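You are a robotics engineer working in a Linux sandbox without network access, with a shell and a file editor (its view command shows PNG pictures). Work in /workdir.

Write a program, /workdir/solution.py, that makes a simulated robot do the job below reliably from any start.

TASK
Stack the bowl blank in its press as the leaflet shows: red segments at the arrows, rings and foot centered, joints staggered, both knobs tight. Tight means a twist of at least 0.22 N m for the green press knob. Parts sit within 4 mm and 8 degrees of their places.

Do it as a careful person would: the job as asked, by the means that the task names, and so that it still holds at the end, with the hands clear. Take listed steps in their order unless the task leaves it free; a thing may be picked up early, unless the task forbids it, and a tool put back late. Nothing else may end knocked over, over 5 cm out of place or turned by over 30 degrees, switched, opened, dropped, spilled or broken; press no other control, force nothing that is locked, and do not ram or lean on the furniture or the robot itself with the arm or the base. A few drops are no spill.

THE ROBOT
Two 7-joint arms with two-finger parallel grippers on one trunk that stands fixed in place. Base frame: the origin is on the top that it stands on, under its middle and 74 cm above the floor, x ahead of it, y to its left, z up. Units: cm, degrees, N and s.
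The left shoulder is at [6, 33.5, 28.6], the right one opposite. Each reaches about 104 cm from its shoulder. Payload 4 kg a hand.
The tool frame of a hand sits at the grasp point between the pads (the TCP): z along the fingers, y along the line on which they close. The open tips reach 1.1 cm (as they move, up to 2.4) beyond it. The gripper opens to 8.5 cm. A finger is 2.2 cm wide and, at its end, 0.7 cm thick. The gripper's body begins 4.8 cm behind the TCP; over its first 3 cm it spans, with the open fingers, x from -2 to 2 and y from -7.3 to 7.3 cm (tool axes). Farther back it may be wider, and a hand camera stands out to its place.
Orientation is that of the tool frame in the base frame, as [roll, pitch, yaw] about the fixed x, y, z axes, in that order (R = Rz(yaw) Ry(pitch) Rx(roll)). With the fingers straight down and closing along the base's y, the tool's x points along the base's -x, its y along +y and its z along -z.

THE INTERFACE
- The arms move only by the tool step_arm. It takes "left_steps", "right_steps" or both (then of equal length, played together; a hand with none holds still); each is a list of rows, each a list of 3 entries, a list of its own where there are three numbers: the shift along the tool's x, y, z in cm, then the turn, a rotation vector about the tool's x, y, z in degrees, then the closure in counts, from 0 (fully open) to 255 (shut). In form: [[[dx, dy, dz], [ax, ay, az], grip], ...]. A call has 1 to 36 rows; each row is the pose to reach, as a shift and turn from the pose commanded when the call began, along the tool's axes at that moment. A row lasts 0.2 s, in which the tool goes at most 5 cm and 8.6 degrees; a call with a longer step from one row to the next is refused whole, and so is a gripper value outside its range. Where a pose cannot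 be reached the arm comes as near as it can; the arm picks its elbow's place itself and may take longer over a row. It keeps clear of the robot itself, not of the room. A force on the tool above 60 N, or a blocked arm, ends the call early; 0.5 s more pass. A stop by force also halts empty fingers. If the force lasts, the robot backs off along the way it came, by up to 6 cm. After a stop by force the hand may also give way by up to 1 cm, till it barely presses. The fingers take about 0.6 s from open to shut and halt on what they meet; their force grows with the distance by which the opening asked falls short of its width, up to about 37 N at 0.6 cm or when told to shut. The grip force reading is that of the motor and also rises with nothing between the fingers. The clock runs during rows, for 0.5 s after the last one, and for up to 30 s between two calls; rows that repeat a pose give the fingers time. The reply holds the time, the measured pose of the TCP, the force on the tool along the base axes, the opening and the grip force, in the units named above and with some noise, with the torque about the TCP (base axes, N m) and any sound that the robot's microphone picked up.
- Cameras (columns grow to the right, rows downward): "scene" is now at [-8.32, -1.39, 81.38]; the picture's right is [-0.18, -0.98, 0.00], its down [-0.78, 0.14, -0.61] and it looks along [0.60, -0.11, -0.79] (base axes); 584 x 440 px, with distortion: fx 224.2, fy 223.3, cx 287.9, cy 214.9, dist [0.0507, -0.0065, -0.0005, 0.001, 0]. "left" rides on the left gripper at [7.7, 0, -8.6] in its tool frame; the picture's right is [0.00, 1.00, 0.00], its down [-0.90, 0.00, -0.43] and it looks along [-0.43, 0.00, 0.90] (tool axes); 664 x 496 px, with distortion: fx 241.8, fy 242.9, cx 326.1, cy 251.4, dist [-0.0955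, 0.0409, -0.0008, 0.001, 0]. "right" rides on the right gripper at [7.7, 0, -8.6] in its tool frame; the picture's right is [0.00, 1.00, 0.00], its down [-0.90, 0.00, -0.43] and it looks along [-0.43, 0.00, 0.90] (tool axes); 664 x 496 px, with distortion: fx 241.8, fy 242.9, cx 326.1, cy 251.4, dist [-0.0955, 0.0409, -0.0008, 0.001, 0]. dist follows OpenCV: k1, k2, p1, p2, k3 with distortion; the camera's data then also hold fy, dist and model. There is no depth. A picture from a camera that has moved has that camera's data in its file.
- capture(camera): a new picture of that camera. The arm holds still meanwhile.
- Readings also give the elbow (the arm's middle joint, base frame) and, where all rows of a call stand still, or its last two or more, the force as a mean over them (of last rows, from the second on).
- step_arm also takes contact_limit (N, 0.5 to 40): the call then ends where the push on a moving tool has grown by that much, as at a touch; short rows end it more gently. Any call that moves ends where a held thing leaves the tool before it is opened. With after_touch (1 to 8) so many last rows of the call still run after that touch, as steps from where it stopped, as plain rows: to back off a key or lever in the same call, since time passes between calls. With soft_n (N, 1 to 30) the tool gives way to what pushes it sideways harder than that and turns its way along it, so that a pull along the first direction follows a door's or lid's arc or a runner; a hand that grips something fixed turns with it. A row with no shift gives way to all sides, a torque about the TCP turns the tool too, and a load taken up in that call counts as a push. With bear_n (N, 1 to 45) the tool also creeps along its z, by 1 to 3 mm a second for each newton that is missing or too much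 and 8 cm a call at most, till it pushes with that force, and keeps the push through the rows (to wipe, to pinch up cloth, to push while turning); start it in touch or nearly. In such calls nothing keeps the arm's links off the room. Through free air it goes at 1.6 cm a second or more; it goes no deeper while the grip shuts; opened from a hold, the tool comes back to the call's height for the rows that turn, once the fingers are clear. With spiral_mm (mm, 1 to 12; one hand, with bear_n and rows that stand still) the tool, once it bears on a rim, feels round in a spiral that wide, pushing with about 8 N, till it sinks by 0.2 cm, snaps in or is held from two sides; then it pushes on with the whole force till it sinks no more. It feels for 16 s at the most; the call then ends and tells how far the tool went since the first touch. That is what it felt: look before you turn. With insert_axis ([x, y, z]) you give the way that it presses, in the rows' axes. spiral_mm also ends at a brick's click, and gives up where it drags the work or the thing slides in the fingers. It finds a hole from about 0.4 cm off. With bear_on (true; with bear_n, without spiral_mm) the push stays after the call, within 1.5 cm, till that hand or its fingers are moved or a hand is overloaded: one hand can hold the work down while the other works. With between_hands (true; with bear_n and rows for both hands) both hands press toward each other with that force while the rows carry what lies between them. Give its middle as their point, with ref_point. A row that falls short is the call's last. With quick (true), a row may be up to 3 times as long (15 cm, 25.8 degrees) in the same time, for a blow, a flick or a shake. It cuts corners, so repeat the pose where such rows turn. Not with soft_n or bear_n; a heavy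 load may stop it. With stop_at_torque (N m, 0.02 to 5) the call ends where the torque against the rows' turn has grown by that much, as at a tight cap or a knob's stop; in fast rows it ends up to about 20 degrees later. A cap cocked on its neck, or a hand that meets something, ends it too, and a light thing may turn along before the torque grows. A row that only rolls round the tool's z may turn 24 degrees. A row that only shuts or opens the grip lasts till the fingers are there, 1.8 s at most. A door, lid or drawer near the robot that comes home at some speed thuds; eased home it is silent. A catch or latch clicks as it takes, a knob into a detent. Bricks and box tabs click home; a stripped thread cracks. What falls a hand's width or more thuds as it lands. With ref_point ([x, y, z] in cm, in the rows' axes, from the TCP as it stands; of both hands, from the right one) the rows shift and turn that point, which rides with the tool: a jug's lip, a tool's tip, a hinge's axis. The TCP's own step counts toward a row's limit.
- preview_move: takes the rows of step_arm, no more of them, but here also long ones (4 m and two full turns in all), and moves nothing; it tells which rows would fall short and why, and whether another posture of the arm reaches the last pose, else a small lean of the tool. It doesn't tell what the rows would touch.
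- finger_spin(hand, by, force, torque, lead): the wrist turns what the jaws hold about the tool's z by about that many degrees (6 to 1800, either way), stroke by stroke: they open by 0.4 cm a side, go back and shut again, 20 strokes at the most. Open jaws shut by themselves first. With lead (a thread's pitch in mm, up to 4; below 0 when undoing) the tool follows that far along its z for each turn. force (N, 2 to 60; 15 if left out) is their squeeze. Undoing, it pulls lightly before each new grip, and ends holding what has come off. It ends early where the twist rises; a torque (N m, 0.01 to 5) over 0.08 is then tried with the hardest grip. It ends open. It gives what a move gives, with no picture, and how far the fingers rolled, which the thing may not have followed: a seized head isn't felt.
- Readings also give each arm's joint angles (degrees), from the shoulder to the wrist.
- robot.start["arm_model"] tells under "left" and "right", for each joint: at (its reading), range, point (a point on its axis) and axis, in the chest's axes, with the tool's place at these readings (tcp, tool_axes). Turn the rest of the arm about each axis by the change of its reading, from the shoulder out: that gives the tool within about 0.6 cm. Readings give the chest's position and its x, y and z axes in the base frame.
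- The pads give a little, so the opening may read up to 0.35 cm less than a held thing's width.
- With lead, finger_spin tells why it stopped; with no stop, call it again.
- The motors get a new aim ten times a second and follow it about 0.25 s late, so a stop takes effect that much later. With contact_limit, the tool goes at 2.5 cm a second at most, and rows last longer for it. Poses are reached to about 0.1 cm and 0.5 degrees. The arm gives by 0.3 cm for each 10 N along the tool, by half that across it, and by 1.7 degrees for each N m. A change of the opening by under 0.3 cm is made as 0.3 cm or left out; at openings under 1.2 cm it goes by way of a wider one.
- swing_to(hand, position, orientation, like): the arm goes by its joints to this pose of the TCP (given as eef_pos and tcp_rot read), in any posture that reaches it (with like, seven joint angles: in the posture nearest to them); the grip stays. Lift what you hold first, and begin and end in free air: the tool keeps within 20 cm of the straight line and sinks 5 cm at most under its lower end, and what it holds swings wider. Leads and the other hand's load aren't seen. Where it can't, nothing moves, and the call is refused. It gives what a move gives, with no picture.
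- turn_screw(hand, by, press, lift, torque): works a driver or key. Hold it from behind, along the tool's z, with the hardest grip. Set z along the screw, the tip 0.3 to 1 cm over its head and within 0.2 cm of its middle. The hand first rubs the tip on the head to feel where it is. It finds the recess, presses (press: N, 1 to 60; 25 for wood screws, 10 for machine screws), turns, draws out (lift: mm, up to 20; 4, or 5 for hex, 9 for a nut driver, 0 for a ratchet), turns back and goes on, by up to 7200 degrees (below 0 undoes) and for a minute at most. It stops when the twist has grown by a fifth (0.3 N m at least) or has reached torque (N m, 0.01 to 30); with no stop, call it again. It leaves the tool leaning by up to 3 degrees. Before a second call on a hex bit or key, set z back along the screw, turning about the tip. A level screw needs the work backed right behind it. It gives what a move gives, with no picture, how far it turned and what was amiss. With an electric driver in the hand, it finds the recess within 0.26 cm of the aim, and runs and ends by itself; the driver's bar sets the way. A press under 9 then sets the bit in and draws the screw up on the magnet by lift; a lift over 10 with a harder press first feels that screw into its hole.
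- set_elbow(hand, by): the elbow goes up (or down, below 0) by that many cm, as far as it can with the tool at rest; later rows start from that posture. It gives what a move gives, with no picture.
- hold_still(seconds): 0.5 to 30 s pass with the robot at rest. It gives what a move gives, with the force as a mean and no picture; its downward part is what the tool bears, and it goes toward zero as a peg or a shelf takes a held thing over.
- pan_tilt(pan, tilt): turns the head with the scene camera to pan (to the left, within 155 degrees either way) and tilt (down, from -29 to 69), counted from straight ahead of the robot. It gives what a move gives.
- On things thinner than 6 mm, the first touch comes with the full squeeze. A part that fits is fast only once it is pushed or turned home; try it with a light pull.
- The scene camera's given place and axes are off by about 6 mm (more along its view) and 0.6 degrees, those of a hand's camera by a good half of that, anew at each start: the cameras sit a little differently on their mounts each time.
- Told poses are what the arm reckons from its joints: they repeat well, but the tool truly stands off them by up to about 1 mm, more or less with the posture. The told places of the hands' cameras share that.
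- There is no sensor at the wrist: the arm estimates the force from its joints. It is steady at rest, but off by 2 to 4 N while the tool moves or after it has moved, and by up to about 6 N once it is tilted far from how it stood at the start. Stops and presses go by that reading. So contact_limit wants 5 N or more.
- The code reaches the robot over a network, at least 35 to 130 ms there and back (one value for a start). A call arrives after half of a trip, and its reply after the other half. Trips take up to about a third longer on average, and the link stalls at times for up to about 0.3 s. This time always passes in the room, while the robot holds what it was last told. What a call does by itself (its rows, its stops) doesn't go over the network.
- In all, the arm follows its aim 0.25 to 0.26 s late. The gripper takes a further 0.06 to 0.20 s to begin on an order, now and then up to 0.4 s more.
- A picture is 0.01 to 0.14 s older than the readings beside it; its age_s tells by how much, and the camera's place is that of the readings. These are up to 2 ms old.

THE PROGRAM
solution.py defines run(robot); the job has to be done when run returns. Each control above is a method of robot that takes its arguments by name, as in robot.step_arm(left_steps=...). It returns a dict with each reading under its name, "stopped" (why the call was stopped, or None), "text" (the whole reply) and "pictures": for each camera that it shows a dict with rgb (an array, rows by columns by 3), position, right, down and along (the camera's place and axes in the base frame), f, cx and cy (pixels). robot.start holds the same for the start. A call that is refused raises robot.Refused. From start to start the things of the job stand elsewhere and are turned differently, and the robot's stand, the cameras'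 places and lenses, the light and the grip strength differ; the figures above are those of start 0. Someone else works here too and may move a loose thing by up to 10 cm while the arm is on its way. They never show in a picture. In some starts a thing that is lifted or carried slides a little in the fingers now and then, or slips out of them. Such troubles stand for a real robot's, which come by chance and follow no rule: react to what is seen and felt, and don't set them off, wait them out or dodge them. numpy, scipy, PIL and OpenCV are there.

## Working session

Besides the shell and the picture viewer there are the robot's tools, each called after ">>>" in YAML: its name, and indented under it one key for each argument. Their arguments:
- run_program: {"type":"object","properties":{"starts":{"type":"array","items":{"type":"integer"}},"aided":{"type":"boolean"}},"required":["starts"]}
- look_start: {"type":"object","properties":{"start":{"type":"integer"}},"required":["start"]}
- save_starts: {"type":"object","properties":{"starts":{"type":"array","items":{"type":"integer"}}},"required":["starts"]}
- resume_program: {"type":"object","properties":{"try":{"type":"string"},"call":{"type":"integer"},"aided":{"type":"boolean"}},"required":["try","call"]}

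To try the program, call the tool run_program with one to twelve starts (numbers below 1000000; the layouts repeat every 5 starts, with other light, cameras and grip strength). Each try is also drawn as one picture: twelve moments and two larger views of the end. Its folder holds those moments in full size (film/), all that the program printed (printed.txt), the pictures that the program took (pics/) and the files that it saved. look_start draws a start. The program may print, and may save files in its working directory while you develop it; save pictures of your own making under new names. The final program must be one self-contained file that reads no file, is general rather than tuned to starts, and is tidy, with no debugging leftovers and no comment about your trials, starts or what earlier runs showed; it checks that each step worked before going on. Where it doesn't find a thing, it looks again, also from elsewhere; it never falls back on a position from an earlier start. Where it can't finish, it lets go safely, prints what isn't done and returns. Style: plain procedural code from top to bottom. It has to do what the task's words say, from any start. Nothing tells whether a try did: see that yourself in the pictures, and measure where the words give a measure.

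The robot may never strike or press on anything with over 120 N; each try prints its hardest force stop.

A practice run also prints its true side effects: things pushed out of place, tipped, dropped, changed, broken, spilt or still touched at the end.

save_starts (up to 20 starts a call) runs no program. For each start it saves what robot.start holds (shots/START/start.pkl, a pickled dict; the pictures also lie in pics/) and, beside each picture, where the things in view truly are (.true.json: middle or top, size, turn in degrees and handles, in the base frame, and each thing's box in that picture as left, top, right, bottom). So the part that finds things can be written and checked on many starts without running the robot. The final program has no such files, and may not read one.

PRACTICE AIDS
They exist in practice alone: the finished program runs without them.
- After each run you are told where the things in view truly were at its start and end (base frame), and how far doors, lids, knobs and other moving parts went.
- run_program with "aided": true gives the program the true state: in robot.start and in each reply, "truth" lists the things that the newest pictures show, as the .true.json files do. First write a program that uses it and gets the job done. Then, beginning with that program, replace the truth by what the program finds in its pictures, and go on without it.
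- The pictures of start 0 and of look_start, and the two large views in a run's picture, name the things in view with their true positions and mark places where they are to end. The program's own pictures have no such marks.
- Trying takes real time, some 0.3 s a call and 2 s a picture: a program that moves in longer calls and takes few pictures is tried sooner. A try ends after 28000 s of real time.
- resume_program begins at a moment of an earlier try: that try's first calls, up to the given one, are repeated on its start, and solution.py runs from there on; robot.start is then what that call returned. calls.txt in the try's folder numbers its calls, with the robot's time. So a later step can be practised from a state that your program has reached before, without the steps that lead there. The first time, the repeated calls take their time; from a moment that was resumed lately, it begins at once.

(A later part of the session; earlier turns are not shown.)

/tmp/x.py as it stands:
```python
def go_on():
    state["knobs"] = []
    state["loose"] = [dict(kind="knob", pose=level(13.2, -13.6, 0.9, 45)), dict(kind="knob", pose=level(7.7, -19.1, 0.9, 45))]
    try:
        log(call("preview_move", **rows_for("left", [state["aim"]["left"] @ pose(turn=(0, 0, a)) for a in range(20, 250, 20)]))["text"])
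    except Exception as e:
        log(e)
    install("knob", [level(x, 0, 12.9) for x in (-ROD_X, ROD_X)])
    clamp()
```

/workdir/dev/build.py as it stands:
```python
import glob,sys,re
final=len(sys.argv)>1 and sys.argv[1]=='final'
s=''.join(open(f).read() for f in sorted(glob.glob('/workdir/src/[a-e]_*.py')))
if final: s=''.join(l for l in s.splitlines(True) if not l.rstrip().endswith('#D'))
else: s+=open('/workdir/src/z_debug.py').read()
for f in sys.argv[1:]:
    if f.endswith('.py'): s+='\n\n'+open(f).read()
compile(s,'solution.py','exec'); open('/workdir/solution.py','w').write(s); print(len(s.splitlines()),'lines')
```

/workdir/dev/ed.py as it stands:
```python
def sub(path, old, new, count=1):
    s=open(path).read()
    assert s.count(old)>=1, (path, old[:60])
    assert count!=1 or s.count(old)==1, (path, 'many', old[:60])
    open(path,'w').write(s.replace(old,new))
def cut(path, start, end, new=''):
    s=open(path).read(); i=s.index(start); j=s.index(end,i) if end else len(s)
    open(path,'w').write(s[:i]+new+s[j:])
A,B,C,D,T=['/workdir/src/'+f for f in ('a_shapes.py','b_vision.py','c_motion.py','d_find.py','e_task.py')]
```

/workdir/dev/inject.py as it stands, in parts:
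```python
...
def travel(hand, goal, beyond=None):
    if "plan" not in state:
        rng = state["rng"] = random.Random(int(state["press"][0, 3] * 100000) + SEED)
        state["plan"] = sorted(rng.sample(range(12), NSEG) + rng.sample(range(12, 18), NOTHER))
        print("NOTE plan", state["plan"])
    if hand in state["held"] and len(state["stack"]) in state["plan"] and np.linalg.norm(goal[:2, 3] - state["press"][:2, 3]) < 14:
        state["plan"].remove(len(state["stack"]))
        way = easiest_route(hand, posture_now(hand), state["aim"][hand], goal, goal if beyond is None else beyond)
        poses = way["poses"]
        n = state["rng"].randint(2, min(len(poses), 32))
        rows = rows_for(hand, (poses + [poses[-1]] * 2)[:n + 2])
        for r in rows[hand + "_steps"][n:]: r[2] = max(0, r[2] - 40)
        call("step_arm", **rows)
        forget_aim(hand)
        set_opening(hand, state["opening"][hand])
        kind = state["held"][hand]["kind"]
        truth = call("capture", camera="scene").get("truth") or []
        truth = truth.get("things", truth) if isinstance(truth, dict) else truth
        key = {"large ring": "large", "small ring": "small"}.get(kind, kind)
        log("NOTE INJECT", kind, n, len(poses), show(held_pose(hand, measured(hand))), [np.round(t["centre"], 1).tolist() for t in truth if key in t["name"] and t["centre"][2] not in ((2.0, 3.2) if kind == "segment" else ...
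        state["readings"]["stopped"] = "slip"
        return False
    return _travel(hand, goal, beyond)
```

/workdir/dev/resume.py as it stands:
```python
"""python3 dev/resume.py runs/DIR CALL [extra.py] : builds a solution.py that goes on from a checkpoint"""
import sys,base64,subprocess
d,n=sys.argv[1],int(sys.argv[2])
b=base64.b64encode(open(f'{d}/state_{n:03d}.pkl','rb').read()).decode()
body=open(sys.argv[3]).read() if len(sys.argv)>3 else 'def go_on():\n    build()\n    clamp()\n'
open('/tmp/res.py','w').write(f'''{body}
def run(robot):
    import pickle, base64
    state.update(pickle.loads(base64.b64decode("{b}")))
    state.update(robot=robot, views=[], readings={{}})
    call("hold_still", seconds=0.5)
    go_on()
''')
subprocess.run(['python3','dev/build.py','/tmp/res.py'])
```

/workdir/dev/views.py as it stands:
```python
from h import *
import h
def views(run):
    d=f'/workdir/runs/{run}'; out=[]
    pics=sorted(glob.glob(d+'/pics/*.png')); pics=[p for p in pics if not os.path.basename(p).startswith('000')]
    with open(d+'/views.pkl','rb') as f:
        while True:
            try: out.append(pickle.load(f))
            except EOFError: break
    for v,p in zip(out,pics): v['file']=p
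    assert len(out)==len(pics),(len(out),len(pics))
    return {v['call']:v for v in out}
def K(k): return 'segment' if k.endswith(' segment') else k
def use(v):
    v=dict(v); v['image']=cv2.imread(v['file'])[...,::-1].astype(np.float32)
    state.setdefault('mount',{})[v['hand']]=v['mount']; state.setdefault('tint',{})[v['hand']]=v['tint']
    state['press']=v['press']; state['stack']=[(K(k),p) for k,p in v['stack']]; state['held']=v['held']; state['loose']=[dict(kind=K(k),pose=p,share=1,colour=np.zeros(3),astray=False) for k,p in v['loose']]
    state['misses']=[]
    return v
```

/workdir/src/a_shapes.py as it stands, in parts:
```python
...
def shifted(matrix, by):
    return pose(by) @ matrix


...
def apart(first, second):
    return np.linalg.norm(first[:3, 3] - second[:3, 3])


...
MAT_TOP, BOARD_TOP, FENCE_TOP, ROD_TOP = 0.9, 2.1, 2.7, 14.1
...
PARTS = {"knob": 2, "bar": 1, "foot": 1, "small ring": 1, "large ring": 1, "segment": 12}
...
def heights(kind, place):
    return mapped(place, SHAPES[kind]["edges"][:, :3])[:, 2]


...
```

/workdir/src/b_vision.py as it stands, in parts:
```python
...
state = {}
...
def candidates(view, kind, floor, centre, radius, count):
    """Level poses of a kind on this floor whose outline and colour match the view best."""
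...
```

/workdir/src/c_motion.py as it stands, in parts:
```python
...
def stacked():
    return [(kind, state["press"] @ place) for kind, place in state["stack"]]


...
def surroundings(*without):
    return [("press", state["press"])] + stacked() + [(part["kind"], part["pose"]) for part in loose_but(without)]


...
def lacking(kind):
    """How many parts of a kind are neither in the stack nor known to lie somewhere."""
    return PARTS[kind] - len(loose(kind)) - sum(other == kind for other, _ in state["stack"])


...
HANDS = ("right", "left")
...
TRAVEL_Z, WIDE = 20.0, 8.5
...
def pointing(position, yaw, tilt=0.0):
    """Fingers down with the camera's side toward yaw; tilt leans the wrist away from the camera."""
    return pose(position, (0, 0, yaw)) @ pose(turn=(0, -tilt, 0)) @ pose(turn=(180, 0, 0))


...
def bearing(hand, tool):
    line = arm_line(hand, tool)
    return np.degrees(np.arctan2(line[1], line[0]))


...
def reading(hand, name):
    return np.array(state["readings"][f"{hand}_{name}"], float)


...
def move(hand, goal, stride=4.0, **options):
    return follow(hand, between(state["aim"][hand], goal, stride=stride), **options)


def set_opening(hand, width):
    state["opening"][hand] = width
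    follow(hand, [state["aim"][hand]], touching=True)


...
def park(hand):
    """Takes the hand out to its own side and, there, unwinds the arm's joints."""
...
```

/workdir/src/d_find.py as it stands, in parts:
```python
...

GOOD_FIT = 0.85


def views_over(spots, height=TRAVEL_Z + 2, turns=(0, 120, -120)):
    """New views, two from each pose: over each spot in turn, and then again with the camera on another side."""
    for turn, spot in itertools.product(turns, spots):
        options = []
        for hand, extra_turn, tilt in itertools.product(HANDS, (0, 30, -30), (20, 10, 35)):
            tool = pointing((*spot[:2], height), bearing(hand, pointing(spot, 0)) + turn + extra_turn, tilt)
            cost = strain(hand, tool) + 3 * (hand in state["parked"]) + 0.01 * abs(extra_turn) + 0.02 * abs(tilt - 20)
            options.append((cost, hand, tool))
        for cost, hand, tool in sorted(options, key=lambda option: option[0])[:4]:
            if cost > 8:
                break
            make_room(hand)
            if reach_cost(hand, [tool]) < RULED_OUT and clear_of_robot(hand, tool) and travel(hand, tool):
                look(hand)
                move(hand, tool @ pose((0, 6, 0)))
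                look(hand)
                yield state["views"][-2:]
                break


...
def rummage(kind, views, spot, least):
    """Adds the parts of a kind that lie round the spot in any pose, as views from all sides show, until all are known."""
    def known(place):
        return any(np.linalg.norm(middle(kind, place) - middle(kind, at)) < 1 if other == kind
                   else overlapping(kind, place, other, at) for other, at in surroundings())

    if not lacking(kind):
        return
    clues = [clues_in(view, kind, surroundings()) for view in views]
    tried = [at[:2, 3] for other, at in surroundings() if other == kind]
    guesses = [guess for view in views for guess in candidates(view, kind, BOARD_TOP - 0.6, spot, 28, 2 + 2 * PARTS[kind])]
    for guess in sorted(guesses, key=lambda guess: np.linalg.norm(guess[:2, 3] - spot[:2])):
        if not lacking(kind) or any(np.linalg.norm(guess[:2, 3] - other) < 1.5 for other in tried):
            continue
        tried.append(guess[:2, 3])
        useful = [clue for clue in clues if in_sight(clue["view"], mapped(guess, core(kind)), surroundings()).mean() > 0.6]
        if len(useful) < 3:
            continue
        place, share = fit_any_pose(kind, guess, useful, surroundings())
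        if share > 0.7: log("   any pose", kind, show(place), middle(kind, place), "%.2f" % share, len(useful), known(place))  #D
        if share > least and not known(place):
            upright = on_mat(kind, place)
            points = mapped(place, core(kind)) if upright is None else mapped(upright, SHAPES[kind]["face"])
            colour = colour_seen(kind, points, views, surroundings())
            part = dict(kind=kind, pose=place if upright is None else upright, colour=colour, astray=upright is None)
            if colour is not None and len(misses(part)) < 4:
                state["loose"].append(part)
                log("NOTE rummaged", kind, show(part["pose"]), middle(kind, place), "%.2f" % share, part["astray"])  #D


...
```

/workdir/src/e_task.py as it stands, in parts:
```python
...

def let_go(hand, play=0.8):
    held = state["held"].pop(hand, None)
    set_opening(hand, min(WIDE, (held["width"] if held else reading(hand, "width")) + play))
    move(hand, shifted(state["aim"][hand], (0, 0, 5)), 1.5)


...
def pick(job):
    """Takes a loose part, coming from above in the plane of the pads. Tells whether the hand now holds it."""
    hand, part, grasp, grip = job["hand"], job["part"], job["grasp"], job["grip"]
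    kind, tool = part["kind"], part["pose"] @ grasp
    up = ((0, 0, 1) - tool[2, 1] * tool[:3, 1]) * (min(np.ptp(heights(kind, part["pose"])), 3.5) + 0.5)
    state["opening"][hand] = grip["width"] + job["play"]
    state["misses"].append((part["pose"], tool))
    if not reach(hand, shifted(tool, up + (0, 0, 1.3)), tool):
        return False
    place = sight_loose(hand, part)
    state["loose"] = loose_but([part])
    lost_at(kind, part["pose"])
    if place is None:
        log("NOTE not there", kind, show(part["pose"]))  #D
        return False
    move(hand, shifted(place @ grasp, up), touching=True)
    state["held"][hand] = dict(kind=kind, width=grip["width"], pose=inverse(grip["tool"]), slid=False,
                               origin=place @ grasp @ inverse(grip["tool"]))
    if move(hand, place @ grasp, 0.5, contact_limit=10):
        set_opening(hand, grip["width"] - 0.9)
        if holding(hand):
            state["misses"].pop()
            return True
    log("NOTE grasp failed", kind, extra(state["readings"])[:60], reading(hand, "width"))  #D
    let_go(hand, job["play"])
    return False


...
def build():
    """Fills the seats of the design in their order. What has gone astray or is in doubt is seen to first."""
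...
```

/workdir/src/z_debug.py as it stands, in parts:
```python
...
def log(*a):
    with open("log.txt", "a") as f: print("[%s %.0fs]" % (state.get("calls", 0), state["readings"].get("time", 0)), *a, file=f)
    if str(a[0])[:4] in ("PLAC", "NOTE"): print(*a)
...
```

>>> run_program:
  starts: [0,1,2,3]
  aided: true

```text
start 0: the program ran to its end; ended at 3301 s after 1649 calls; force stops 0; side effects: none; picture: runs/024_start0/film.png
truly, at the start (base frame, cm): bowl press middle [41.1, 3.7, 7.1], turned 48.0 degrees; red segment middle [23.1, -25.6, 2.0], turned 135.0 degrees; pale segment middle [23.0, -35.0, 2.0], turned -42.0 degrees; dark segment middle [18.4, -20.9, 2.0], turned 139.0 degrees; pale segment middle [37.2, -20.8, 2.0], turned 138.0 degrees; red segment middle [27.9, -11.5, 2.0], turned 136.0 degrees; pale segment middle [27.8, -20.9, 2.0], turned -47.0 degrees; dark segment middle [27.7, -30.3, 2.0], turned 131.0 degrees; pale segment middle [13.6, -25.7, 2.0], turned -49.0 degrees; red segment middle [32.5, -25.5, 2.0], turned -47.0 degrees; pale segment middle [23.1, -16.2, 2.0], turned -44.0 degrees; dark segment middle [32.5, -16.1, 2.0], turned 138.0 degrees; pale segment middle [18.3, -30.3, 2.0], turned -41.0 degrees; large glued ring middle [67.0, 13.2, 1.8], turned 42.0 degrees; small glued ring middle [56.3, 25.3, 1.8], turned 52.0 degrees; bowl foot middle [20.2, -6.7, 2.3], turned 45.0 degrees
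truly, at the end (base frame, cm): bowl press middle [41.1, 3.8, 7.1], turned 47.0 degrees; red segment middle [34.8, 1.9, 3.2], turned -163.0 degrees; pale segment middle [45.7, 8.7, 3.2], turned 47.0 degrees; dark segment middle [47.5, 5.6, 3.2], turned 15.0 degrees; pale segment middle [36.6, -1.0, 3.2], turned -134.0 degrees; red segment middle [42.5, 10.2, 3.2], turned 77.0 degrees; pale segment middle [34.6, 5.3, 3.2], turned 166.0 degrees; dark segment middle [36.2, 8.3, 3.2], turned 137.0 degrees; pale segment middle [39.1, 10.2, 3.2], turned 107.0 degrees; red segment middle [45.8, -0.8, 3.2], turned -43.0 degrees; pale segment middle [47.4, 2.1, 3.2], turned -13.0 degrees; dark segment middle [39.5, -2.6, 3.2], turned -103.0 degrees; pale segment middle [42.9, -2.5, 3.2], turned -73.0 degrees; large glued ring middle [41.2, 3.6, 5.2], turned 92.0 degrees; small glued ring middle [41.1, 3.7, 7.0], turned 47.0 degrees; bowl foot middle [41.1, 3.7, 9.3], turned 29.0 degrees
2 20.32 | yaw -32.6 lean 179.9)
NOTE rummaged bar (48.56 8.72 4.32 | yaw 151.0 lean 67.6) [49.08  9.6   4.74] 0.94 True
NOTE move aside bar (48.56 8.72 4.32 | yaw 151.0 lean 67.6) 1 [(0, 0, -1)] False
NOTE move aside bar (48.56 8.72 4.32 | yaw 151.0 lean 67.6) 1 [(0, 0.77, -0.64)] True
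NOTE set down bar (72.02 28.58 2.28 | yaw -138.3 lean 50.3)
NOTE rummaged bar (71.67 26.74 2.83 | yaw 42.6 lean 90.1) [72.42 25.93  2.82] 0.88 True
NOTE move aside bar (71.67 26.74 2.83 | yaw 42.6 lean 90.1) 1 [(0, 0, -1)] False
NOTE move aside bar (71.67 26.74 2.83 | yaw 42.6 lean 90.1) 1 [(0, 0.77, -0.64)] True
NOTE set down bar (72.41 28.77 2.28 | yaw -168.3 lean 50.3)
NOTE rummaged bar (74.16 27.70 2.67 | yaw 11.1 lean 90.0) [74.37 26.62  2.67] 0.91 True
NOTE no route left
NOTE swing left [-11.3  21.2   6.9  73.9  -2.5  84.8   3.1] 
NOTE move aside bar (74.16 27.70 2.67 | yaw 11.1 lean 90.0) 1 [(0, 0, -1)] False
NOTE move aside bar (74.16 27.70 2.67 | yaw 11.1 lean 90.0) 1 [(0, 0.77, -0.64)] True
NOTE set down bar (72.41 28.77 2.28 | yaw -168.3 lean 50.3)
NOTE rummaged bar (72.76 27.41 2.68 | yaw 11.4 lean 89.8) [72.98 26.33  2.68] 0.90 True
NOTE no route left
NOTE swing left [-11.1  21.3   7.2  73.8  -2.6  85.    3.2] 
NOTE move aside bar (72.76 27.41 2.68 | yaw 11.4 lean 89.8) 1 [(0, 0, -1)] False
NOTE move aside bar (72.76 27.41 2.68 | yaw 11.4 lean 89.8) 1 [(0, 0.77, -0.64)] True
NOTE set down bar (72.41 28.77 2.28 | yaw -168.3 lean 50.3)
NOTE rummaged bar (72.57 27.61 2.67 | yaw 11.4 lean 89.9) [72.79 26.53  2.67] 0.91 True
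NOTE no route left
NOTE swing left [-11.   21.3   7.1  74.   -2.4  84.9   2.7] 
NOTE move aside bar (72.57 27.61 2.67 | yaw 11.4 lean 89.9) 1 [(0, 0, -1)] False
NOTE move aside bar (72.57 27.61 2.67 | yaw 11.4 lean 89.9) 1 [(0, 0.77, -0.64)] True
NOTE set down bar (72.41 28.77 2.28 | yaw -168.3 lean 50.3)
NOTE rummaged bar (72.65 27.50 2.75 | yaw 10.8 lean 89.8) [72.86 26.42  2.76] 0.92 True
NOTE no route left
NOTE swing left [-11.   21.2   7.3  74.1  -2.5  84.7   2.9] 
NOTE move aside bar (72.65 27.50 2.75 | yaw 10.8 lean 89.8) 1 [(0, 0, -1)] False
NOTE move aside bar (72.65 27.50 2.75 | yaw 10.8 lean 89.8) 1 [(0, 0.77, -0.64)] True
NOTE set down bar (72.41 28.77 2.28 | yaw -168.3 lean 50.3)
NOTE travel short left cost 2.0 stopped in row 5 (left hand): the held thing left the tool; the commanded pose is now the measured one
NOTE LOST bar (71.41 29.11 10.10 | yaw 11.6 lean 159.7)
NOTE review [4 6 6]
The blank is stacked and both knobs are tight.

start 1: the program ran to its end; ended at 1605 s after 837 calls; force stops 0; side effects: none; picture: runs/024_start1/film.png
truly, at the start (base frame, cm): bowl press middle [40.8, 3.5, 7.1], turned 42.0 degrees; red segment middle [23.0, -25.6, 2.0], turned 135.0 degrees; pale segment middle [22.9, -35.0, 2.0], turned -42.0 degrees; dark segment middle [18.3, -20.9, 2.0], turned 139.0 degrees; pale segment middle [37.1, -20.8, 2.0], turned 138.0 degrees; red segment middle [27.8, -11.4, 2.0], turned 136.0 degrees; pale segment middle [27.7, -20.8, 2.0], turned -47.0 degrees; dark segment middle [27.6, -30.2, 2.0], turned 131.0 degrees; pale segment middle [13.6, -25.6, 2.0], turned -49.0 degrees; red segment middle [32.4, -25.5, 2.0], turned -47.0 degrees; pale segment middle [23.0, -16.2, 2.0], turned -44.0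 degrees; dark segment middle [32.5, -16.1, 2.0], turned 138.0 degrees; pale segment middle [18.2, -30.3, 2.0], turned -41.0 degrees; large glued ring middle [67.8, 14.5, 1.8], turned 47.0 degrees; small glued ring middle [56.2, 25.6, 1.8], turned 57.0 degrees; bowl foot middle [20.1, -6.7, 2.3], turned 45.0 degrees
truly, at the end (base frame, cm): bowl press middle [40.9, 3.5, 7.1], turned 42.0 degrees; red segment middle [34.5, 2.2, 3.2], turned -168.0 degrees; dark segment middle [47.3, 4.8, 3.2], turned 12.0 degrees; pale segment middle [35.9, -0.8, 3.2], turned -138.0 degrees; pale segment middle [34.6, 5.6, 3.2], turned 162.0 degrees; dark segment middle [36.5, 8.4, 3.2], turned 132.0 degrees; red segment middle [45.2, -1.4, 3.2], turned -48.0 degrees; pale segment middle [47.1, 1.5, 3.2], turned -18.0 degrees; dark segment middle [38.7, -2.7, 3.2], turned -109.0 degrees; pale segment middle [42.2, -3.0, 3.2], turned -79.0 degrees; large glued ring middle [40.8, 3.5, 5.2], turned 87.0 degrees; small glued ring middle [40.9, 3.6, 7.0], turned 71.0 degrees; bowl foot middle [40.9, 3.5, 9.3], turned 59.0 degrees; press bar middle [40.8, 3.5, 11.8], turned -138.0 degrees; green press knob middle [49.4, 11.2, 14.4], turned 21.0 degrees; green press knob middle [32.3, -4.1, 15.2], turned 102.0 degrees
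NOTE plan [1, 3, 16, 17]
NOTE INJECT segment 17 29 (30.09 -7.07 17.16 | yaw -176.5 lean 20.1) [[25.5, -14.4, 2.1]]
NOTE LOST segment (30.15 -7.83 20.53 | yaw -86.5 lean 179.8)
NOTE rummaged segment (26.44 -14.76 2.15 | yaw 76.3 lean 90.3) [ 25.4  -14.42   2.14] 0.92 True
NOTE move aside segment (26.44 -14.76 2.15 | yaw 76.3 lean 90.3) 3 [(0, 0, -1)] True
NOTE set down segment (27.67 -11.49 0.90 | yaw 135.8 lean 0.0)
NOTE review [6]
NOTE INJECT segment 10 47 (36.22 -5.23 17.51 | yaw 138.5 lean 0.1) []
NOTE LOST segment (36.51 -4.90 20.94 | yaw -131.5 lean 160.1)
NOTE review [5 5 5]
NOTE put failed segment (0, 0)
NOTE INJECT knob 8 16 (24.07 -9.11 10.88 | yaw 41.5 lean 0.0) [[20.6, -11.0, 2.5]]
NOTE LOST knob (24.07 -9.11 13.68 | yaw 41.5 lean 180.0)
NOTE review [4 4 4 6]
NOTE slid knob 0.95 [ 0.05  0.03 -0.21] [-0.07  1.51  0.01]
NOTE INJECT knob 20 20 (32.18 -4.06 17.83 | yaw 41.8 lean 0.2) [[49.4, 11.2, 14.4]]
NOTE LOST knob (32.17 -4.05 20.63 | yaw 41.8 lean 179.8)
NOTE no route left
NOTE swing left [-11.6  21.8   6.5  73.   -2.5  85.5   2.6] 
NOTE no route left
NOTE swing left [-10.7  21.6   7.5  73.6  -2.5  84.9   2.9] 
Not finished: a knob was not found.
NOTE no route right
NOTE swing right [-12.   21.2   6.   74.   -2.3  85.1   2.7]

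start 2: the program ran to its end; ended at 1921 s after 837 calls; force stops 0; side effects: none; picture: runs/024_start2/film.png
truly, at the start (base frame, cm): bowl press middle [43.6, 1.6, 7.1], turned 43.0 degrees; red segment middle [23.7, -26.7, 2.0], turned 134.0 degrees; pale segment middle [23.4, -36.1, 2.0], turned -44.0 degrees; dark segment middle [19.1, -22.0, 2.0], turned 138.0 degrees; pale segment middle [37.9, -22.3, 2.0], turned 137.0 degrees; red segment middle [28.8, -12.7, 2.0], turned 135.0 degrees; pale segment middle [28.5, -22.1, 2.0], turned -48.0 degrees; dark segment middle [28.2, -31.5, 2.0], turned 130.0 degrees; pale segment middle [14.3, -26.6, 2.0], turned -50.0 degrees; red segment middle [33.1, -26.9, 2.0], turned -48.0 degrees; pale segment middle [23.9, -17.3, 2.0], turned -46.0 degrees; dark segment middle [33.4, -17.5, 2.0], turned 137.0 degrees; pale segment middle [18.8, -31.4, 2.0], turned -42.0 degrees; large glued ring middle [66.5, 18.0, 1.8], turned 38.0 degrees; small glued ring middle [56.5, 30.6, 1.8], turned 48.0 degrees; bowl foot middle [21.2, -7.8, 2.3], turned 44.0 degrees
truly, at the end (base frame, cm): bowl press middle [43.6, 1.6, 7.1], turned 43.0 degrees; red segment middle [37.1, 0.1, 3.2], turned -167.0 degrees; dark segment middle [50.0, 3.1, 3.2], turned 14.0 degrees; pale segment middle [38.8, -2.9, 3.2], turned -136.0 degrees; red segment middle [48.1, -3.2, 3.2], turned -47.0 degrees; pale segment middle [45.1, -4.9, 3.2], turned -76.0 degrees; dark segment middle [39.0, 6.4, 3.2], turned 134.0 degrees; pale segment middle [42.1, 8.1, 3.2], turned 103.0 degrees; pale segment middle [37.3, 3.5, 3.2], turned 163.0 degrees; dark segment middle [41.6, -4.7, 3.2], turned -106.0 degrees; pale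 segment middle [49.9, -0.3, 3.2], turned -16.0 degrees; large glued ring middle [43.5, 1.6, 5.2], turned 28.0 degrees; small glued ring middle [43.6, 1.6, 7.0], turned 14.0 degrees; bowl foot middle [43.6, 1.6, 9.3], turned 1.0 degrees; press bar middle [45.0, 1.0, 11.8], turned 80.0 degrees; green press knob middle [8.5, -19.9, 2.5], turned 44.0 degrees
2   2.8] 
NOTE rummaged segment (31.75 -23.61 2.50 | yaw 18.1 lean 89.4) [ 31.4  -22.56   2.51] 0.95 True
NOTE move aside segment (31.75 -23.61 2.50 | yaw 18.1 lean 89.4) 9 [(0, 0, -1)] True
NOTE set down segment (37.80 -22.23 0.90 | yaw -162.9 lean 0.0)
NOTE review [6 5 6 6 5 6 4]
NOTE INJECT segment 4 22 (26.82 -23.17 6.64 | yaw -42.5 lean 0.1) [[22.1, -27.7, 2.1]]
NOTE LOST segment (27.13 -22.84 10.06 | yaw -132.5 lean 159.9)
NOTE rummaged segment (22.48 -28.76 2.22 | yaw 28.4 lean 90.0) [ 21.96 -27.79   2.22] 0.97 True
NOTE move aside segment (22.48 -28.76 2.22 | yaw 28.4 lean 90.0) 11 [(0, 0, -1)] True
NOTE set down segment (33.33 -17.56 0.90 | yaw -42.8 lean 0.0)
NOTE review [1 5 5 4 5 5 3 4 3]
NOTE slid large ring 1.00 [ 0.05 -0.01 -0.18] [-0.15 -0.08  0.25]
NOTE INJECT small ring 2 19 (54.87 27.09 6.02 | yaw -41.6 lean 0.3) [[56.5, 30.5, 1.8]]
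NOTE LOST small ring (58.34 24.21 8.73 | yaw -131.6 lean 170.2)
NOTE review [6]
NOTE INJECT bar 24 36 (43.82 2.61 21.29 | yaw -101.6 lean 24.8) [[45.0, 1.0, 11.8]]
NOTE LOST bar (43.62 1.71 23.91 | yaw -101.7 lean 179.7)
NOTE swing left [-11.4  22.    6.7  72.9  -2.5  85.5   2.8] 
NOTE travel short right cost 24.7 right hand out of reach, approached as far as the arm can: row 2 (row 2: the arm would meet the robot's body; short by 2.9 cm and 0.0 degrees)
NOTE travel short right cost 28.9 right hand out of reach, approached as far as the arm can: row 1 (row 1: the arm would meet the robot's body; short by 1.7 cm and 0.0 degrees)
NOTE travel short right cost 30.5 right hand out of reach, approached as far as the arm can: row 2 (row 2: the arm would meet the robot's body; short by 0.0 cm and 3.0 degrees)
NOTE swing right [-10.4  20.9   8.2  74.5  -3.   84.8   3. ] 
NOTE no route left
NOTE swing left [-10.4  21.8   8.4  73.2  -3.3  85.3   3.5] 
NOTE swing right [-12.8  21.    4.5  74.4  -1.6  84.6   2.1] 
NOTE travel short right cost 24.7 right hand out of reach, approached as far as the arm can: row 2 (row 2: the arm would meet the robot's body; short by 2.8 cm and 0.0 degrees)
NOTE travel short right cost 28.5 right hand out of reach, approached as far as the arm can: row 1 (row 1: the arm would meet the robot's body; short by 1.7 cm and 0.0 degrees) | stops so far: 1 | stopped in row 1 (right hand): the ar
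NOTE swing right [-10.9  21.2   7.5  74.1  -2.8  85.1   3.3] stops so far: 1
NOTE no route left
NOTE swing left [-11.5  21.6   6.7  73.5  -2.6  85.    2.8] stops so far: 1
Not finished: a bar was not found.

start 3: the program ran to its end; ended at 1702 s after 812 calls; force stops 0; side effects: none; picture: runs/024_start3/film.png
truly, at the start (base frame, cm): bowl press middle [42.7, 3.2, 7.1], turned 40.0 degrees; red segment middle [23.1, -25.6, 2.0], turned 135.0 degrees; pale segment middle [23.0, -35.0, 2.0], turned -42.0 degrees; dark segment middle [18.4, -20.9, 2.0], turned 139.0 degrees; pale segment middle [37.2, -20.8, 2.0], turned 138.0 degrees; red segment middle [27.9, -11.5, 2.0], turned 136.0 degrees; pale segment middle [27.8, -20.9, 2.0], turned -47.0 degrees; dark segment middle [27.7, -30.3, 2.0], turned 131.0 degrees; pale segment middle [13.6, -25.7, 2.0], turned -49.0 degrees; red segment middle [32.5, -25.5, 2.0], turned -47.0 degrees; pale segment middle [23.1, -16.2, 2.0], turned -44.0 degrees; dark segment middle [32.5, -16.1, 2.0], turned 138.0 degrees; pale segment middle [18.3, -30.3, 2.0], turned -41.0 degrees; large glued ring middle [67.2, 15.2, 1.8], turned 38.0 degrees; small glued ring middle [57.2, 27.8, 1.8], turned 48.0 degrees; bowl foot middle [20.2, -6.7, 2.3], turned 45.0 degrees
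truly, at the end (base frame, cm): bowl press middle [42.7, 3.2, 7.1], turned 40.0 degrees; red segment middle [36.2, 2.1, 3.2], turned -169.0 degrees; dark segment middle [49.1, 4.4, 3.2], turned 10.0 degrees; pale segment middle [37.6, -1.1, 3.2], turned -139.0 degrees; red segment middle [44.9, 9.4, 3.2], turned 70.0 degrees; pale segment middle [36.5, 5.4, 3.2], turned 160.0 degrees; dark segment middle [38.4, 8.2, 3.2], turned 130.0 degrees; pale segment middle [43.8, -3.3, 3.2], turned -79.0 degrees; red segment middle [46.9, -1.8, 3.2], turned -49.0 degrees; pale segment middle [48.9, 1.0, 3.2], turned -19.0 degrees; dark segment middle [40.4, -3.0, 3.2], turned -110.0 degrees; pale segment middle [41.5, 9.7, 3.2], turned 100.0 degrees; large glued ring middle [42.6, 2.9, 5.2], turned 55.0 degrees; small glued ring middle [57.2, 27.8, 1.8], turned 48.0 degrees; bowl foot middle [20.2, -6.7, 2.3], turned 45.0 degrees; press bar middle [73.6, 29.7, 2.0], turned 128.0 degrees
.3 lean 0.2) [[44.5, -4.6, 4.4]]
NOTE LOST segment (44.21 -3.14 11.31 | yaw -154.3 lean 159.8)
NOTE rummaged segment (43.52 -4.68 4.41 | yaw -82.8 lean 89.5) [44.61 -4.54  4.42] 0.86 True
NOTE move aside segment (43.52 -4.68 4.41 | yaw -82.8 lean 89.5) 10 [(0, 0, -1)] False
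NOTE move aside segment (43.52 -4.68 4.41 | yaw -82.8 lean 89.5) 10 [(1, 0, 0)] True
NOTE set down segment (36.71 -21.80 2.57 | yaw -26.6 lean 90.0)
NOTE no route left
NOTE swing left [-10.9  21.5   7.3  73.6  -2.5  84.9   2.8] 
NOTE rummaged segment (36.81 -21.81 2.83 | yaw -26.7 lean 89.9) [ 37.3  -20.83   2.83] 0.92 True
NOTE move aside segment (36.81 -21.81 2.83 | yaw -26.7 lean 89.9) 10 [(0, 0, -1)] True
NOTE set down segment (37.20 -20.81 0.90 | yaw 18.4 lean 0.0)
NOTE review [4 5 6 6 5 6 4 1]
NOTE INJECT segment 3 25 (19.41 -21.52 6.65 | yaw -48.1 lean 0.1) [[16.3, -22.8, 2.1]]
NOTE LOST segment (19.93 -21.05 10.07 | yaw -138.1 lean 150.1)
NOTE rummaged segment (17.20 -23.49 2.28 | yaw 43.7 lean 89.8) [ 16.32 -22.84   2.29] 0.96 True
NOTE move aside segment (17.20 -23.49 2.28 | yaw 43.7 lean 89.8) 11 [(0, 0, -1)] True
NOTE set down segment (27.81 -11.50 0.90 | yaw 135.9 lean 0.0)
NOTE review [4 5 6 6 5 6 4 1 1]
NOTE slid segment 1.00 [ 0.08 -0.01 -0.16] [-0.06  0.66  0.09]
NOTE INJECT large ring 19 20 (42.72 3.17 8.31 | yaw 175.5 lean 0.2) [[42.6, 2.9, 5.2]]
NOTE LOST large ring (36.84 3.80 11.05 | yaw -94.5 lean 170.0)
NOTE no route left
NOTE swing left [-10.9  21.4   7.3  73.8  -2.7  84.8   2.9] 
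NOTE travel short right cost 28.3 right hand out of reach, approached as far as the arm can: row 14 (row 14: joint 7 at its end (1 is at the shoulder); short by 0.0 cm and 5.0 degrees)
NOTE no route right
NOTE swing right [-11.8  21.9   5.8  73.   -2.4  85.3   2.5] 
NOTE travel short left cost 25.9 left hand out of reach, approached as far as the arm can: row 7 (row 7: the arm would meet the other arm; short by 3.6 cm and 0.0 degrees)
NOTE no route left
NOTE swing left [-10.6  21.3   7.8  73.9  -2.9  84.6   3.1] 
NOTE travel short right cost 28.3 right hand out of reach, approached as far as the arm can: row 14 (row 14: joint 7 at its end (1 is at the shoulder); short by 0.0 cm and 5.0 degrees)
NOTE no route right
NOTE swing right [-12.2  21.9   5.   73.1  -1.8  85.2   1.9] 
NOTE travel short left cost 25.9 left hand out of reach, approached as far as the arm can: row 7 (row 7: the arm would meet the other arm; short by 3.6 cm and 0.0 degrees)
Not finished: a large ring was not found.
```

```bash
cd /workdir; grep -n "stops so far: 1" runs/024_start2/log.txt | head -1 | cut -c1-500; n=$(grep -n "stops so far: 1" runs/024_start2/log.txt | head -1 | cut -d: -f1); sed -n "$((n-12)),$((n))p" runs/024_start2/log.txt | cut -c1-330; grep -h NOTE runs/024_start0/log.txt | cut -c1-170 | head -32
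```

```text
1374:[783 1735s]   move r [ 50.75 -45.44  34.  ] h-15 err [-43.52  21.43 -10.86 -24.96 -26.4  -54.97] F [ 1.2  1.1 -1.6] w 5.24 j [ 111.    5.   13.  130.    5.   80. -172.] el 70.49  right hand out of reach, approached as far as the arm can: row 1 (row 1: the arm would meet the robot's body; short by 1.7 cm and 0.0 degrees) | stops so far: 1 | stopped in row 1 (right hand): the arm was blocked (arm near the robot's body); the commanded pose is now the measured one
[774 1701s]   move r [  4.07 -15.99  22.  ] h-132 err [-0.08 -0.06  0.1   0.03  0.19  0.22] F [ 2.   1.4 -0.9] w 5.24 j [ 122.   21.   64.  123.  -21.   85. -175.] el 67.7  
[775 1701s] look right 5.2
[776 1701s]   preview right hand would fall short: row 1, 2 (row 1: the arm would meet the robot's body; short by 0.0 cm and 27.0 degrees; another posture of the arm reaches the last pose)
[777 1701s]   travel right cost 5.3 turn 60 False 0 10 [ 138.   14.   51.  126.    2.   78. -158.] 
[778 1706s]   move r [  8.55 -19.98  22.  ] h-72 err [-0.02  0.    0.05  0.13  0.56 -0.41] F [ 1.  -0.4 -1.6] w 5.24 j [ 147.   17.   64.  126.    0.   78. -151.] el 68.61  
[779 1706s] look right 5.2
[780 1707s]   move r [  2.85 -21.86  22.  ] h-72 err [ 0.01 -0.08  0.02  0.09  0.03  0.03] F [ 1.4  0.7 -0.1] w 5.24 j [ 159.   16.   63.  127.   -5.   80. -162.] el 69.0  
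[781 1707s] look right 5.2
[781 1707s]   travel right cost 24.7 turn 57 False 14 25 [129. -28. 126.  76.  22.  87. -16.] 
[782 1733s]   move r [ 50.75 -45.44  34.  ] h-72 err [-43.49  21.4  -10.85   0.15   0.13  -0.23] F [ 0.4 -0.5 -2.3] w 5.24 j [ 118.    5.   20.  130.    5.   80. -171.] el 70.49  right hand out of reach, approached as far as the arm can: row 2 (row 2: the arm would meet the robot's body; short by 2.8 cm and 0.0 degrees)
[782 1733s] NOTE travel short right cost 24.7 right hand out of reach, approached as far as the arm can: row 2 (row 2: the arm would meet the robot's body; short by 2.8 cm and 0.0 degrees)
[782 1733s]   travel right cost 28.5 turn 57 False 24 24 [ 1. 22. 25. 75. -9. 85.  9.] 
[783 1735s]   move r [ 50.75 -45.44  34.  ] h-15 err [-43.52  21.43 -10.86 -24.96 -26.4  -54.97] F [ 1.2  1.1 -1.6] w 5.24 j [ 111.    5.   13.  130.    5.   80. -172.] el 70.49  right hand out of reach, approached as far as the arm can: row 1 (row 1: the arm would meet the robot's body; short by 1.7 cm and 0.0 degrees) | stops 
[61 170s] NOTE travel short left cost 1.3 heard: thud | stopped in row 27 (left hand): the held thing left the tool; the commanded pose is now the measured one
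[61 170s] NOTE LOST segment (34.59 1.84 21.64 | yaw -72.2 lean 163.6)
[117 272s] NOTE rummaged segment (23.00 2.72 2.31 | yaw -147.6 lean 178.1) [22.97  2.72  1.22] 0.98 True
[119 310s] NOTE move aside segment (23.00 2.72 2.31 | yaw -147.6 lean 178.1) 3 [(0, 0, -1)] True
[124 327s] NOTE set down segment (27.82 -11.58 0.90 | yaw -74.1 lean 0.0)
[148 363s] NOTE review [4]
[176 412s] NOTE INJECT segment 3 13 (35.76 -19.32 6.67 | yaw -46.7 lean 0.2) [[34.6, -27.4, 2.1]]
[176 412s] NOTE LOST segment (36.27 -18.83 10.09 | yaw -136.8 lean 150.0)
[231 503s] NOTE rummaged segment (33.79 -26.79 2.16 | yaw -75.3 lean 89.1) [ 34.59 -27.55   2.17] 0.96 True
[234 524s] NOTE move aside segment (33.79 -26.79 2.16 | yaw -75.3 lean 89.1) 4 [(0, 0, -1)] True
[236 533s] NOTE not there segment (33.79 -26.79 2.16 | yaw -75.3 lean 89.1)
[294 632s] NOTE rummaged segment (35.38 -28.26 2.18 | yaw 75.9 lean 89.8) [ 34.59 -27.49   2.18] 0.95 True
[296 647s] NOTE move aside segment (35.38 -28.26 2.18 | yaw 75.9 lean 89.8) 4 [(0, 0, -1)] True
[298 657s] NOTE not there segment (35.38 -28.26 2.18 | yaw 75.9 lean 89.8)
[367 815s] NOTE swing left [-11.4  21.4   6.7  73.8  -2.4  85.1   2.9] 
[378 834s] NOTE no route right
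[380 873s] NOTE swing right [-11.6  21.1   6.5  74.3  -2.3  84.8   2.9] 
[396 890s] NOTE rummaged segment (35.40 -28.27 2.12 | yaw -38.9 lean 90.5) [ 34.61 -27.5    2.11] 0.98 True
[398 907s] NOTE move aside segment (35.40 -28.27 2.12 | yaw -38.9 lean 90.5) 4 [(0, 0, -1)] True
[403 923s] NOTE set down segment (32.41 -25.58 0.90 | yaw 133.0 lean 0.0)
[431 975s] NOTE review [5 5]
[584 1279s] NOTE put failed segment (0, 0)
[602 1306s] NOTE INJECT segment 22 43 (32.45 -5.03 17.63 | yaw 60.6 lean 0.0) [[22.5, 4.5, 1.1]]
[602 1306s] NOTE LOST segment (32.06 -4.81 21.06 | yaw -29.4 lean 160.0)
[626 1345s] NOTE review [1 4 4 4 5 5 3 5 4 5]
[636 1369s] NOTE slid segment 0.97 [-0.41  0.05  0.83] [-0.02  0.08  0.08]
[645 1379s] NOTE in doubt segment
[662 1404s] NOTE review [1 1 4 5 4 5 3 4 3 4 4]
[693 1450s] NOTE INJECT large ring 9 23 (51.72 4.80 17.58 | yaw -138.2 lean 0.1) [[54.9, 3.0, 3.4]]
[693 1450s] NOTE LOST large ring (47.21 0.99 20.33 | yaw -48.2 lean 170.1)
[759 1553s] NOTE rummaged large ring (54.54 3.04 2.56 | yaw 16.4 lean 19.9) [54.82  2.92  3.41] 0.97 True
[762 1570s] NOTE move aside large ring (54.54 3.04 2.56 | yaw 16.4 lean 19.9) 1 [(0, 0, -1)] True
```

```bash
cd /workdir; PYTHONPATH=dev python3 - <<'E'
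from ed import *
sub(D,'''    tried = [at[:2, 3] for other, at in surroundings() if other == kind]
    guesses = [guess for view in views for guess in candidates(view, kind, BOARD_TOP - 0.6, spot, 28, 2 + 2 * PARTS[kind])]
    for guess in sorted(guesses, key=lambda guess: np.linalg.norm(guess[:2, 3] - spot[:2])):
        if not lacking(kind) or any(np.linalg.norm(guess[:2, 3] - other) < 1.5 for other in tried):
            continue
        tried.append(guess[:2, 3])
''','''    tried = [at for other, at in surroundings() if other == kind]
    top = max([BOARD_TOP] + [heights(*thing).max() for thing in stacked()] + [ROD_TOP] * (kind == "knob"))
    areas = [(BOARD_TOP - 0.6, spot, 28, 2 + 2 * PARTS[kind])]
    areas += [(floor, state["press"][:3, 3], 14, 2) for floor in np.arange(top, BOARD_TOP + 1, -3)]
    guesses = [guess for view in views for area in areas for guess in candidates(view, kind, *area)]
    for guess in sorted(guesses, key=lambda guess: np.linalg.norm(guess[:2, 3] - spot[:2])):
        if not lacking(kind) or any(apart(guess, other) < 1.7 for other in tried):
            continue
        tried.append(guess)
''')
sub(D,'''        options = []
        for hand, extra_turn, tilt in itertools.product(HANDS, (0, 30, -30), (20, 10, 35)):
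            tool = pointing((*spot[:2], height), bearing(hand, pointing(spot, 0)) + turn + extra_turn, tilt)
''','''        point, options = (max(spot[0], CLEAR_OF_TRUNK), spot[1], height), []
        for hand, extra_turn, tilt in itertools.product(HANDS, (0, 30, -30), (20, 10, 35)):
            tool = pointing(point, bearing(hand, pointing(point, 0)) + turn + extra_turn, tilt)
''')
sub(D,'GOOD_FIT = 0.85\n','GOOD_FIT = 0.85\nCLEAR_OF_TRUNK = 22\n')
sub(T,'''def let_go(hand, play=0.8):
    held = state["held"].pop(hand, None)
    set_opening(hand, min(WIDE, (held["width"] if held else reading(hand, "width")) + play))
    move(hand, shifted(state["aim"][hand], (0, 0, 5)), 1.5)
''','''def upward(tool):
    """The way up in the plane of the pads, on which the fingers pass a part without brushing it."""
    return (0, 0, 1) - tool[2, 1] * tool[:3, 1]


def let_go(hand, play=0.8):
    held = state["held"].pop(hand, None)
    set_opening(hand, min(WIDE, (held["width"] if held else reading(hand, "width")) + play))
    move(hand, shifted(state["aim"][hand], 5 * upward(state["aim"][hand])), 1.5)
''')
sub(T,'''    up = ((0, 0, 1) - tool[2, 1] * tool[:3, 1]) * (min(''','''    up = upward(tool) * (min(''')
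E
cd dev; cat > rum.py <<'E'
from views import *
import re,h
h.show=show
def go(run,kind,after):
    vs=views(run); ks=[k for k in vs if k>after]
    L=open(f'../runs/{run}/log.txt').read()
    for i in range(0,min(len(ks),40)):
        pass
    return vs,ks
for run,kind in (('024_start1','knob'),('024_start2','bar'),('024_start3','large ring')):
    L=open(f'../runs/{run}/log.txt').read()
    after=int(re.findall(r'\[(\d+) \d+s\] NOTE LOST',L)[-1])
    vs=views(run); ks=[k for k in vs if k>after]
    v=use(vs[ks[0]]); 
    near=[k for k in ks if np.linalg.norm(vs[k]['tool'][:2,3]-v['tool'][:2,3])<7]
    ks=near[2:8]; V_=[use(vs[k]) for k in ks]; print(run,ks,lacking(kind))
    t=time.time(); rummage(kind,V_,v['tool'][:3,3],0.85); print(time.time()-t)
E
python3 rum.py
```

```text
Traceback (most recent call last):
  File "/workdir/dev/rum.py", line 13, in <module>
    vs=views(run); ks=[k for k in vs if k>after]
  File "/workdir/dev/views.py", line 11, in views
    assert len(out)==len(pics),(len(out),len(pics))
           ^^^^^^^^^^^^^^^^^^^
AssertionError: (214, 218)
```

```bash
cd /workdir/dev; sed -i "s/if not os.path.basename(p).startswith('000')\]/if not os.path.basename(p).startswith('000') and 'scene' not in p]/" views.py; python3 rum.py 2>&1 | cut -c1-200
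```

```text
024_start1 [664, 666, 671, 673, 676, 678] 1
   any pose knob (32.31 -4.16 13.73 | yaw 41.8 lean 2.0) [32.27 -4.13 15.23] 0.87 6 False
NOTE rummaged knob (32.31 -4.16 13.73 | yaw 41.8 lean 2.0) [32.27 -4.13 15.23] 0.87 True
9.614267110824585
024_start2 [650, 652, 656, 658, 663, 665] 1
   any pose bar (44.96 0.92 10.79 | yaw 80.1 lean 0.1) [44.96  0.92 11.89] 0.94 5 False
NOTE rummaged bar (44.96 0.92 10.79 | yaw 80.1 lean 0.1) [44.96  0.92 11.89] 0.94 True
15.134143114089966
024_start3 [591, 593, 596, 598, 602, 604] 1
   any pose large ring (42.64 2.83 4.40 | yaw 25.1 lean 0.3) [42.64  2.83  5.3 ] 0.86 5 False
NOTE rummaged large ring (42.64 2.83 4.40 | yaw 25.1 lean 0.3) [42.64  2.83  5.3 ] 0.86 True
7.862315654754639
```

```bash
cd /workdir; for r in 023_start24 023_start1 024_start2; do grep "placed segment" runs/$r/log.txt | tail -1; done; sed -i 's/random.Random(int(state\["press"\]\[0, 3\] \* 100000) + SEED)/random.SystemRandom()/' dev/inject.py
cat > dev/inj2.py <<'E'
NSEG, NOTHER = 0, 4
def go_on():
    state.pop("plan", None)
    try:
        build()
    except RuntimeError as e: print("FAILED", e)
    for hand in HANDS: park(hand)
E
cat dev/inject.py dev/inj2.py > /tmp/x.py; n=$(grep "placed segment" runs/023_start24/log.txt | tail -1 | sed 's/\[\([0-9]*\) .*/\1/'); echo $n; python3 dev/resume.py runs/023_start24 $n /tmp/x.py; sed -n "$((n-1)),$((n+1))p" runs/023_start24/calls.txt
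```

```text
[282 571s] placed segment
[320 601s] placed segment
[490 1064s] placed segment
282
1896 lines
281 571.4 s step_arm
282 571.5 s capture
283 573.4 s preview_move
```

>>> resume_program:
  try: "023_start24"
  call: 282
  aided: true

```text
start 24: the program ran to its end; ended at 663 s after 51 calls; force stops 0; side effects: none; picture: runs/025_start24/film.png
truly, at the start (base frame, cm): bowl press middle [42.7, 3.6, 7.1], turned 43.0 degrees; red segment middle [23.1, -25.6, 2.0], turned 135.0 degrees; pale segment middle [23.0, -35.0, 2.0], turned -42.0 degrees; dark segment middle [18.4, -20.9, 2.0], turned 139.0 degrees; pale segment middle [37.2, -20.8, 2.0], turned 138.0 degrees; red segment middle [27.9, -11.4, 2.0], turned 136.0 degrees; pale segment middle [27.8, -20.9, 2.0], turned -47.0 degrees; dark segment middle [27.7, -30.3, 2.0], turned 131.0 degrees; pale segment middle [13.7, -25.7, 2.0], turned -49.0 degrees; red segment middle [32.5, -25.5, 2.0], turned -47.0 degrees; pale segment middle [23.1, -16.2, 2.0], turned -44.0 degrees; dark segment middle [32.5, -16.1, 2.0], turned 138.0 degrees; pale segment middle [18.3, -30.3, 2.0], turned -41.0 degrees; large glued ring middle [66.8, 14.3, 1.8], turned 45.0 degrees; small glued ring middle [55.4, 25.7, 1.8], turned 55.0 degrees; bowl foot middle [20.2, -6.7, 2.3], turned 45.0 degrees
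truly, at the end (base frame, cm): bowl press middle [42.7, 3.6, 7.1], turned 43.0 degrees; red segment middle [36.4, 2.1, 3.2], turned -167.0 degrees; dark segment middle [49.2, 5.0, 3.2], turned 13.0 degrees; pale segment middle [37.9, -0.9, 3.2], turned -138.0 degrees; red segment middle [44.6, 9.8, 3.2], turned 73.0 degrees; pale segment middle [36.5, 5.6, 3.2], turned 162.0 degrees; dark segment middle [38.3, 8.4, 3.2], turned 132.0 degrees; pale segment middle [41.3, 10.0, 3.2], turned 102.0 degrees; red segment middle [47.3, -1.3, 3.2], turned -47.0 degrees; pale segment middle [44.3, -2.8, 3.2], turned -77.0 degrees; dark segment middle [40.9, -2.8, 3.2], turned -107.0 degrees; pale segment middle [49.0, 1.6, 3.2], turned -17.0 degrees; large glued ring middle [42.7, 3.6, 5.2], turned -3.0 degrees; small glued ring middle [55.4, 25.7, 1.8], turned 55.0 degrees; bowl foot middle [20.2, -6.7, 2.3], turned 45.0 degrees; press bar middle [71.6, 29.4, 2.0], turned 135.0 degrees
NOTE plan [12, 15, 16, 17]
NOTE INJECT large ring 2 19 (66.82 14.29 11.38 | yaw 165.1 lean 0.1) [[66.6, 14.3, 1.8]]
NOTE LOST large ring (61.08 15.65 14.14 | yaw 75.1 lean 170.1)
NOTE review [1 1 1 4 4 4 2 4 3 2 5 4]
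FAILED System entropy source does not have state.
```

>>> resume_program:
  try: "023_start24"
  call: 282
  aided: true

```text
start 24: the program ran to its end; ended at 666 s after 51 calls; force stops 0; side effects: none; picture: runs/026_start24/film.png
truly, at the start (base frame, cm): bowl press middle [42.7, 3.6, 7.1], turned 43.0 degrees; red segment middle [23.1, -25.6, 2.0], turned 135.0 degrees; pale segment middle [23.0, -35.0, 2.0], turned -42.0 degrees; dark segment middle [18.4, -20.9, 2.0], turned 139.0 degrees; pale segment middle [37.2, -20.8, 2.0], turned 138.0 degrees; red segment middle [27.9, -11.4, 2.0], turned 136.0 degrees; pale segment middle [27.8, -20.9, 2.0], turned -47.0 degrees; dark segment middle [27.7, -30.3, 2.0], turned 131.0 degrees; pale segment middle [13.7, -25.7, 2.0], turned -49.0 degrees; red segment middle [32.5, -25.5, 2.0], turned -47.0 degrees; pale segment middle [23.1, -16.2, 2.0], turned -44.0 degrees; dark segment middle [32.5, -16.1, 2.0], turned 138.0 degrees; pale segment middle [18.3, -30.3, 2.0], turned -41.0 degrees; large glued ring middle [66.8, 14.3, 1.8], turned 45.0 degrees; small glued ring middle [55.4, 25.7, 1.8], turned 55.0 degrees; bowl foot middle [20.2, -6.7, 2.3], turned 45.0 degrees
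truly, at the end (base frame, cm): bowl press middle [42.7, 3.6, 7.1], turned 43.0 degrees; red segment middle [36.4, 2.1, 3.2], turned -167.0 degrees; dark segment middle [49.2, 5.0, 3.2], turned 13.0 degrees; pale segment middle [37.9, -0.9, 3.2], turned -138.0 degrees; red segment middle [44.6, 9.8, 3.2], turned 73.0 degrees; pale segment middle [36.5, 5.6, 3.2], turned 162.0 degrees; dark segment middle [38.3, 8.4, 3.2], turned 132.0 degrees; pale segment middle [41.3, 10.0, 3.2], turned 102.0 degrees; red segment middle [47.3, -1.3, 3.2], turned -47.0 degrees; pale segment middle [44.3, -2.8, 3.2], turned -77.0 degrees; dark segment middle [40.8, -2.8, 3.2], turned -107.0 degrees; pale segment middle [49.0, 1.6, 3.2], turned -17.0 degrees; large glued ring middle [42.8, 3.6, 5.2], turned -3.0 degrees; small glued ring middle [55.4, 25.7, 1.8], turned 55.0 degrees; bowl foot middle [20.2, -6.7, 2.3], turned 45.0 degrees; press bar middle [71.6, 29.4, 2.0], turned 135.0 degrees
NOTE plan [12, 14, 15, 17]
NOTE INJECT large ring 3 19 (65.01 13.61 14.44 | yaw 165.0 lean 0.2) [[66.7, 14.4, 1.8]]
NOTE LOST large ring (59.28 14.97 17.22 | yaw 75.0 lean 170.0)
NOTE review [1 1 1 4 4 2 3 5 3 2 5 4]
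FAILED System entropy source does not have state.
```

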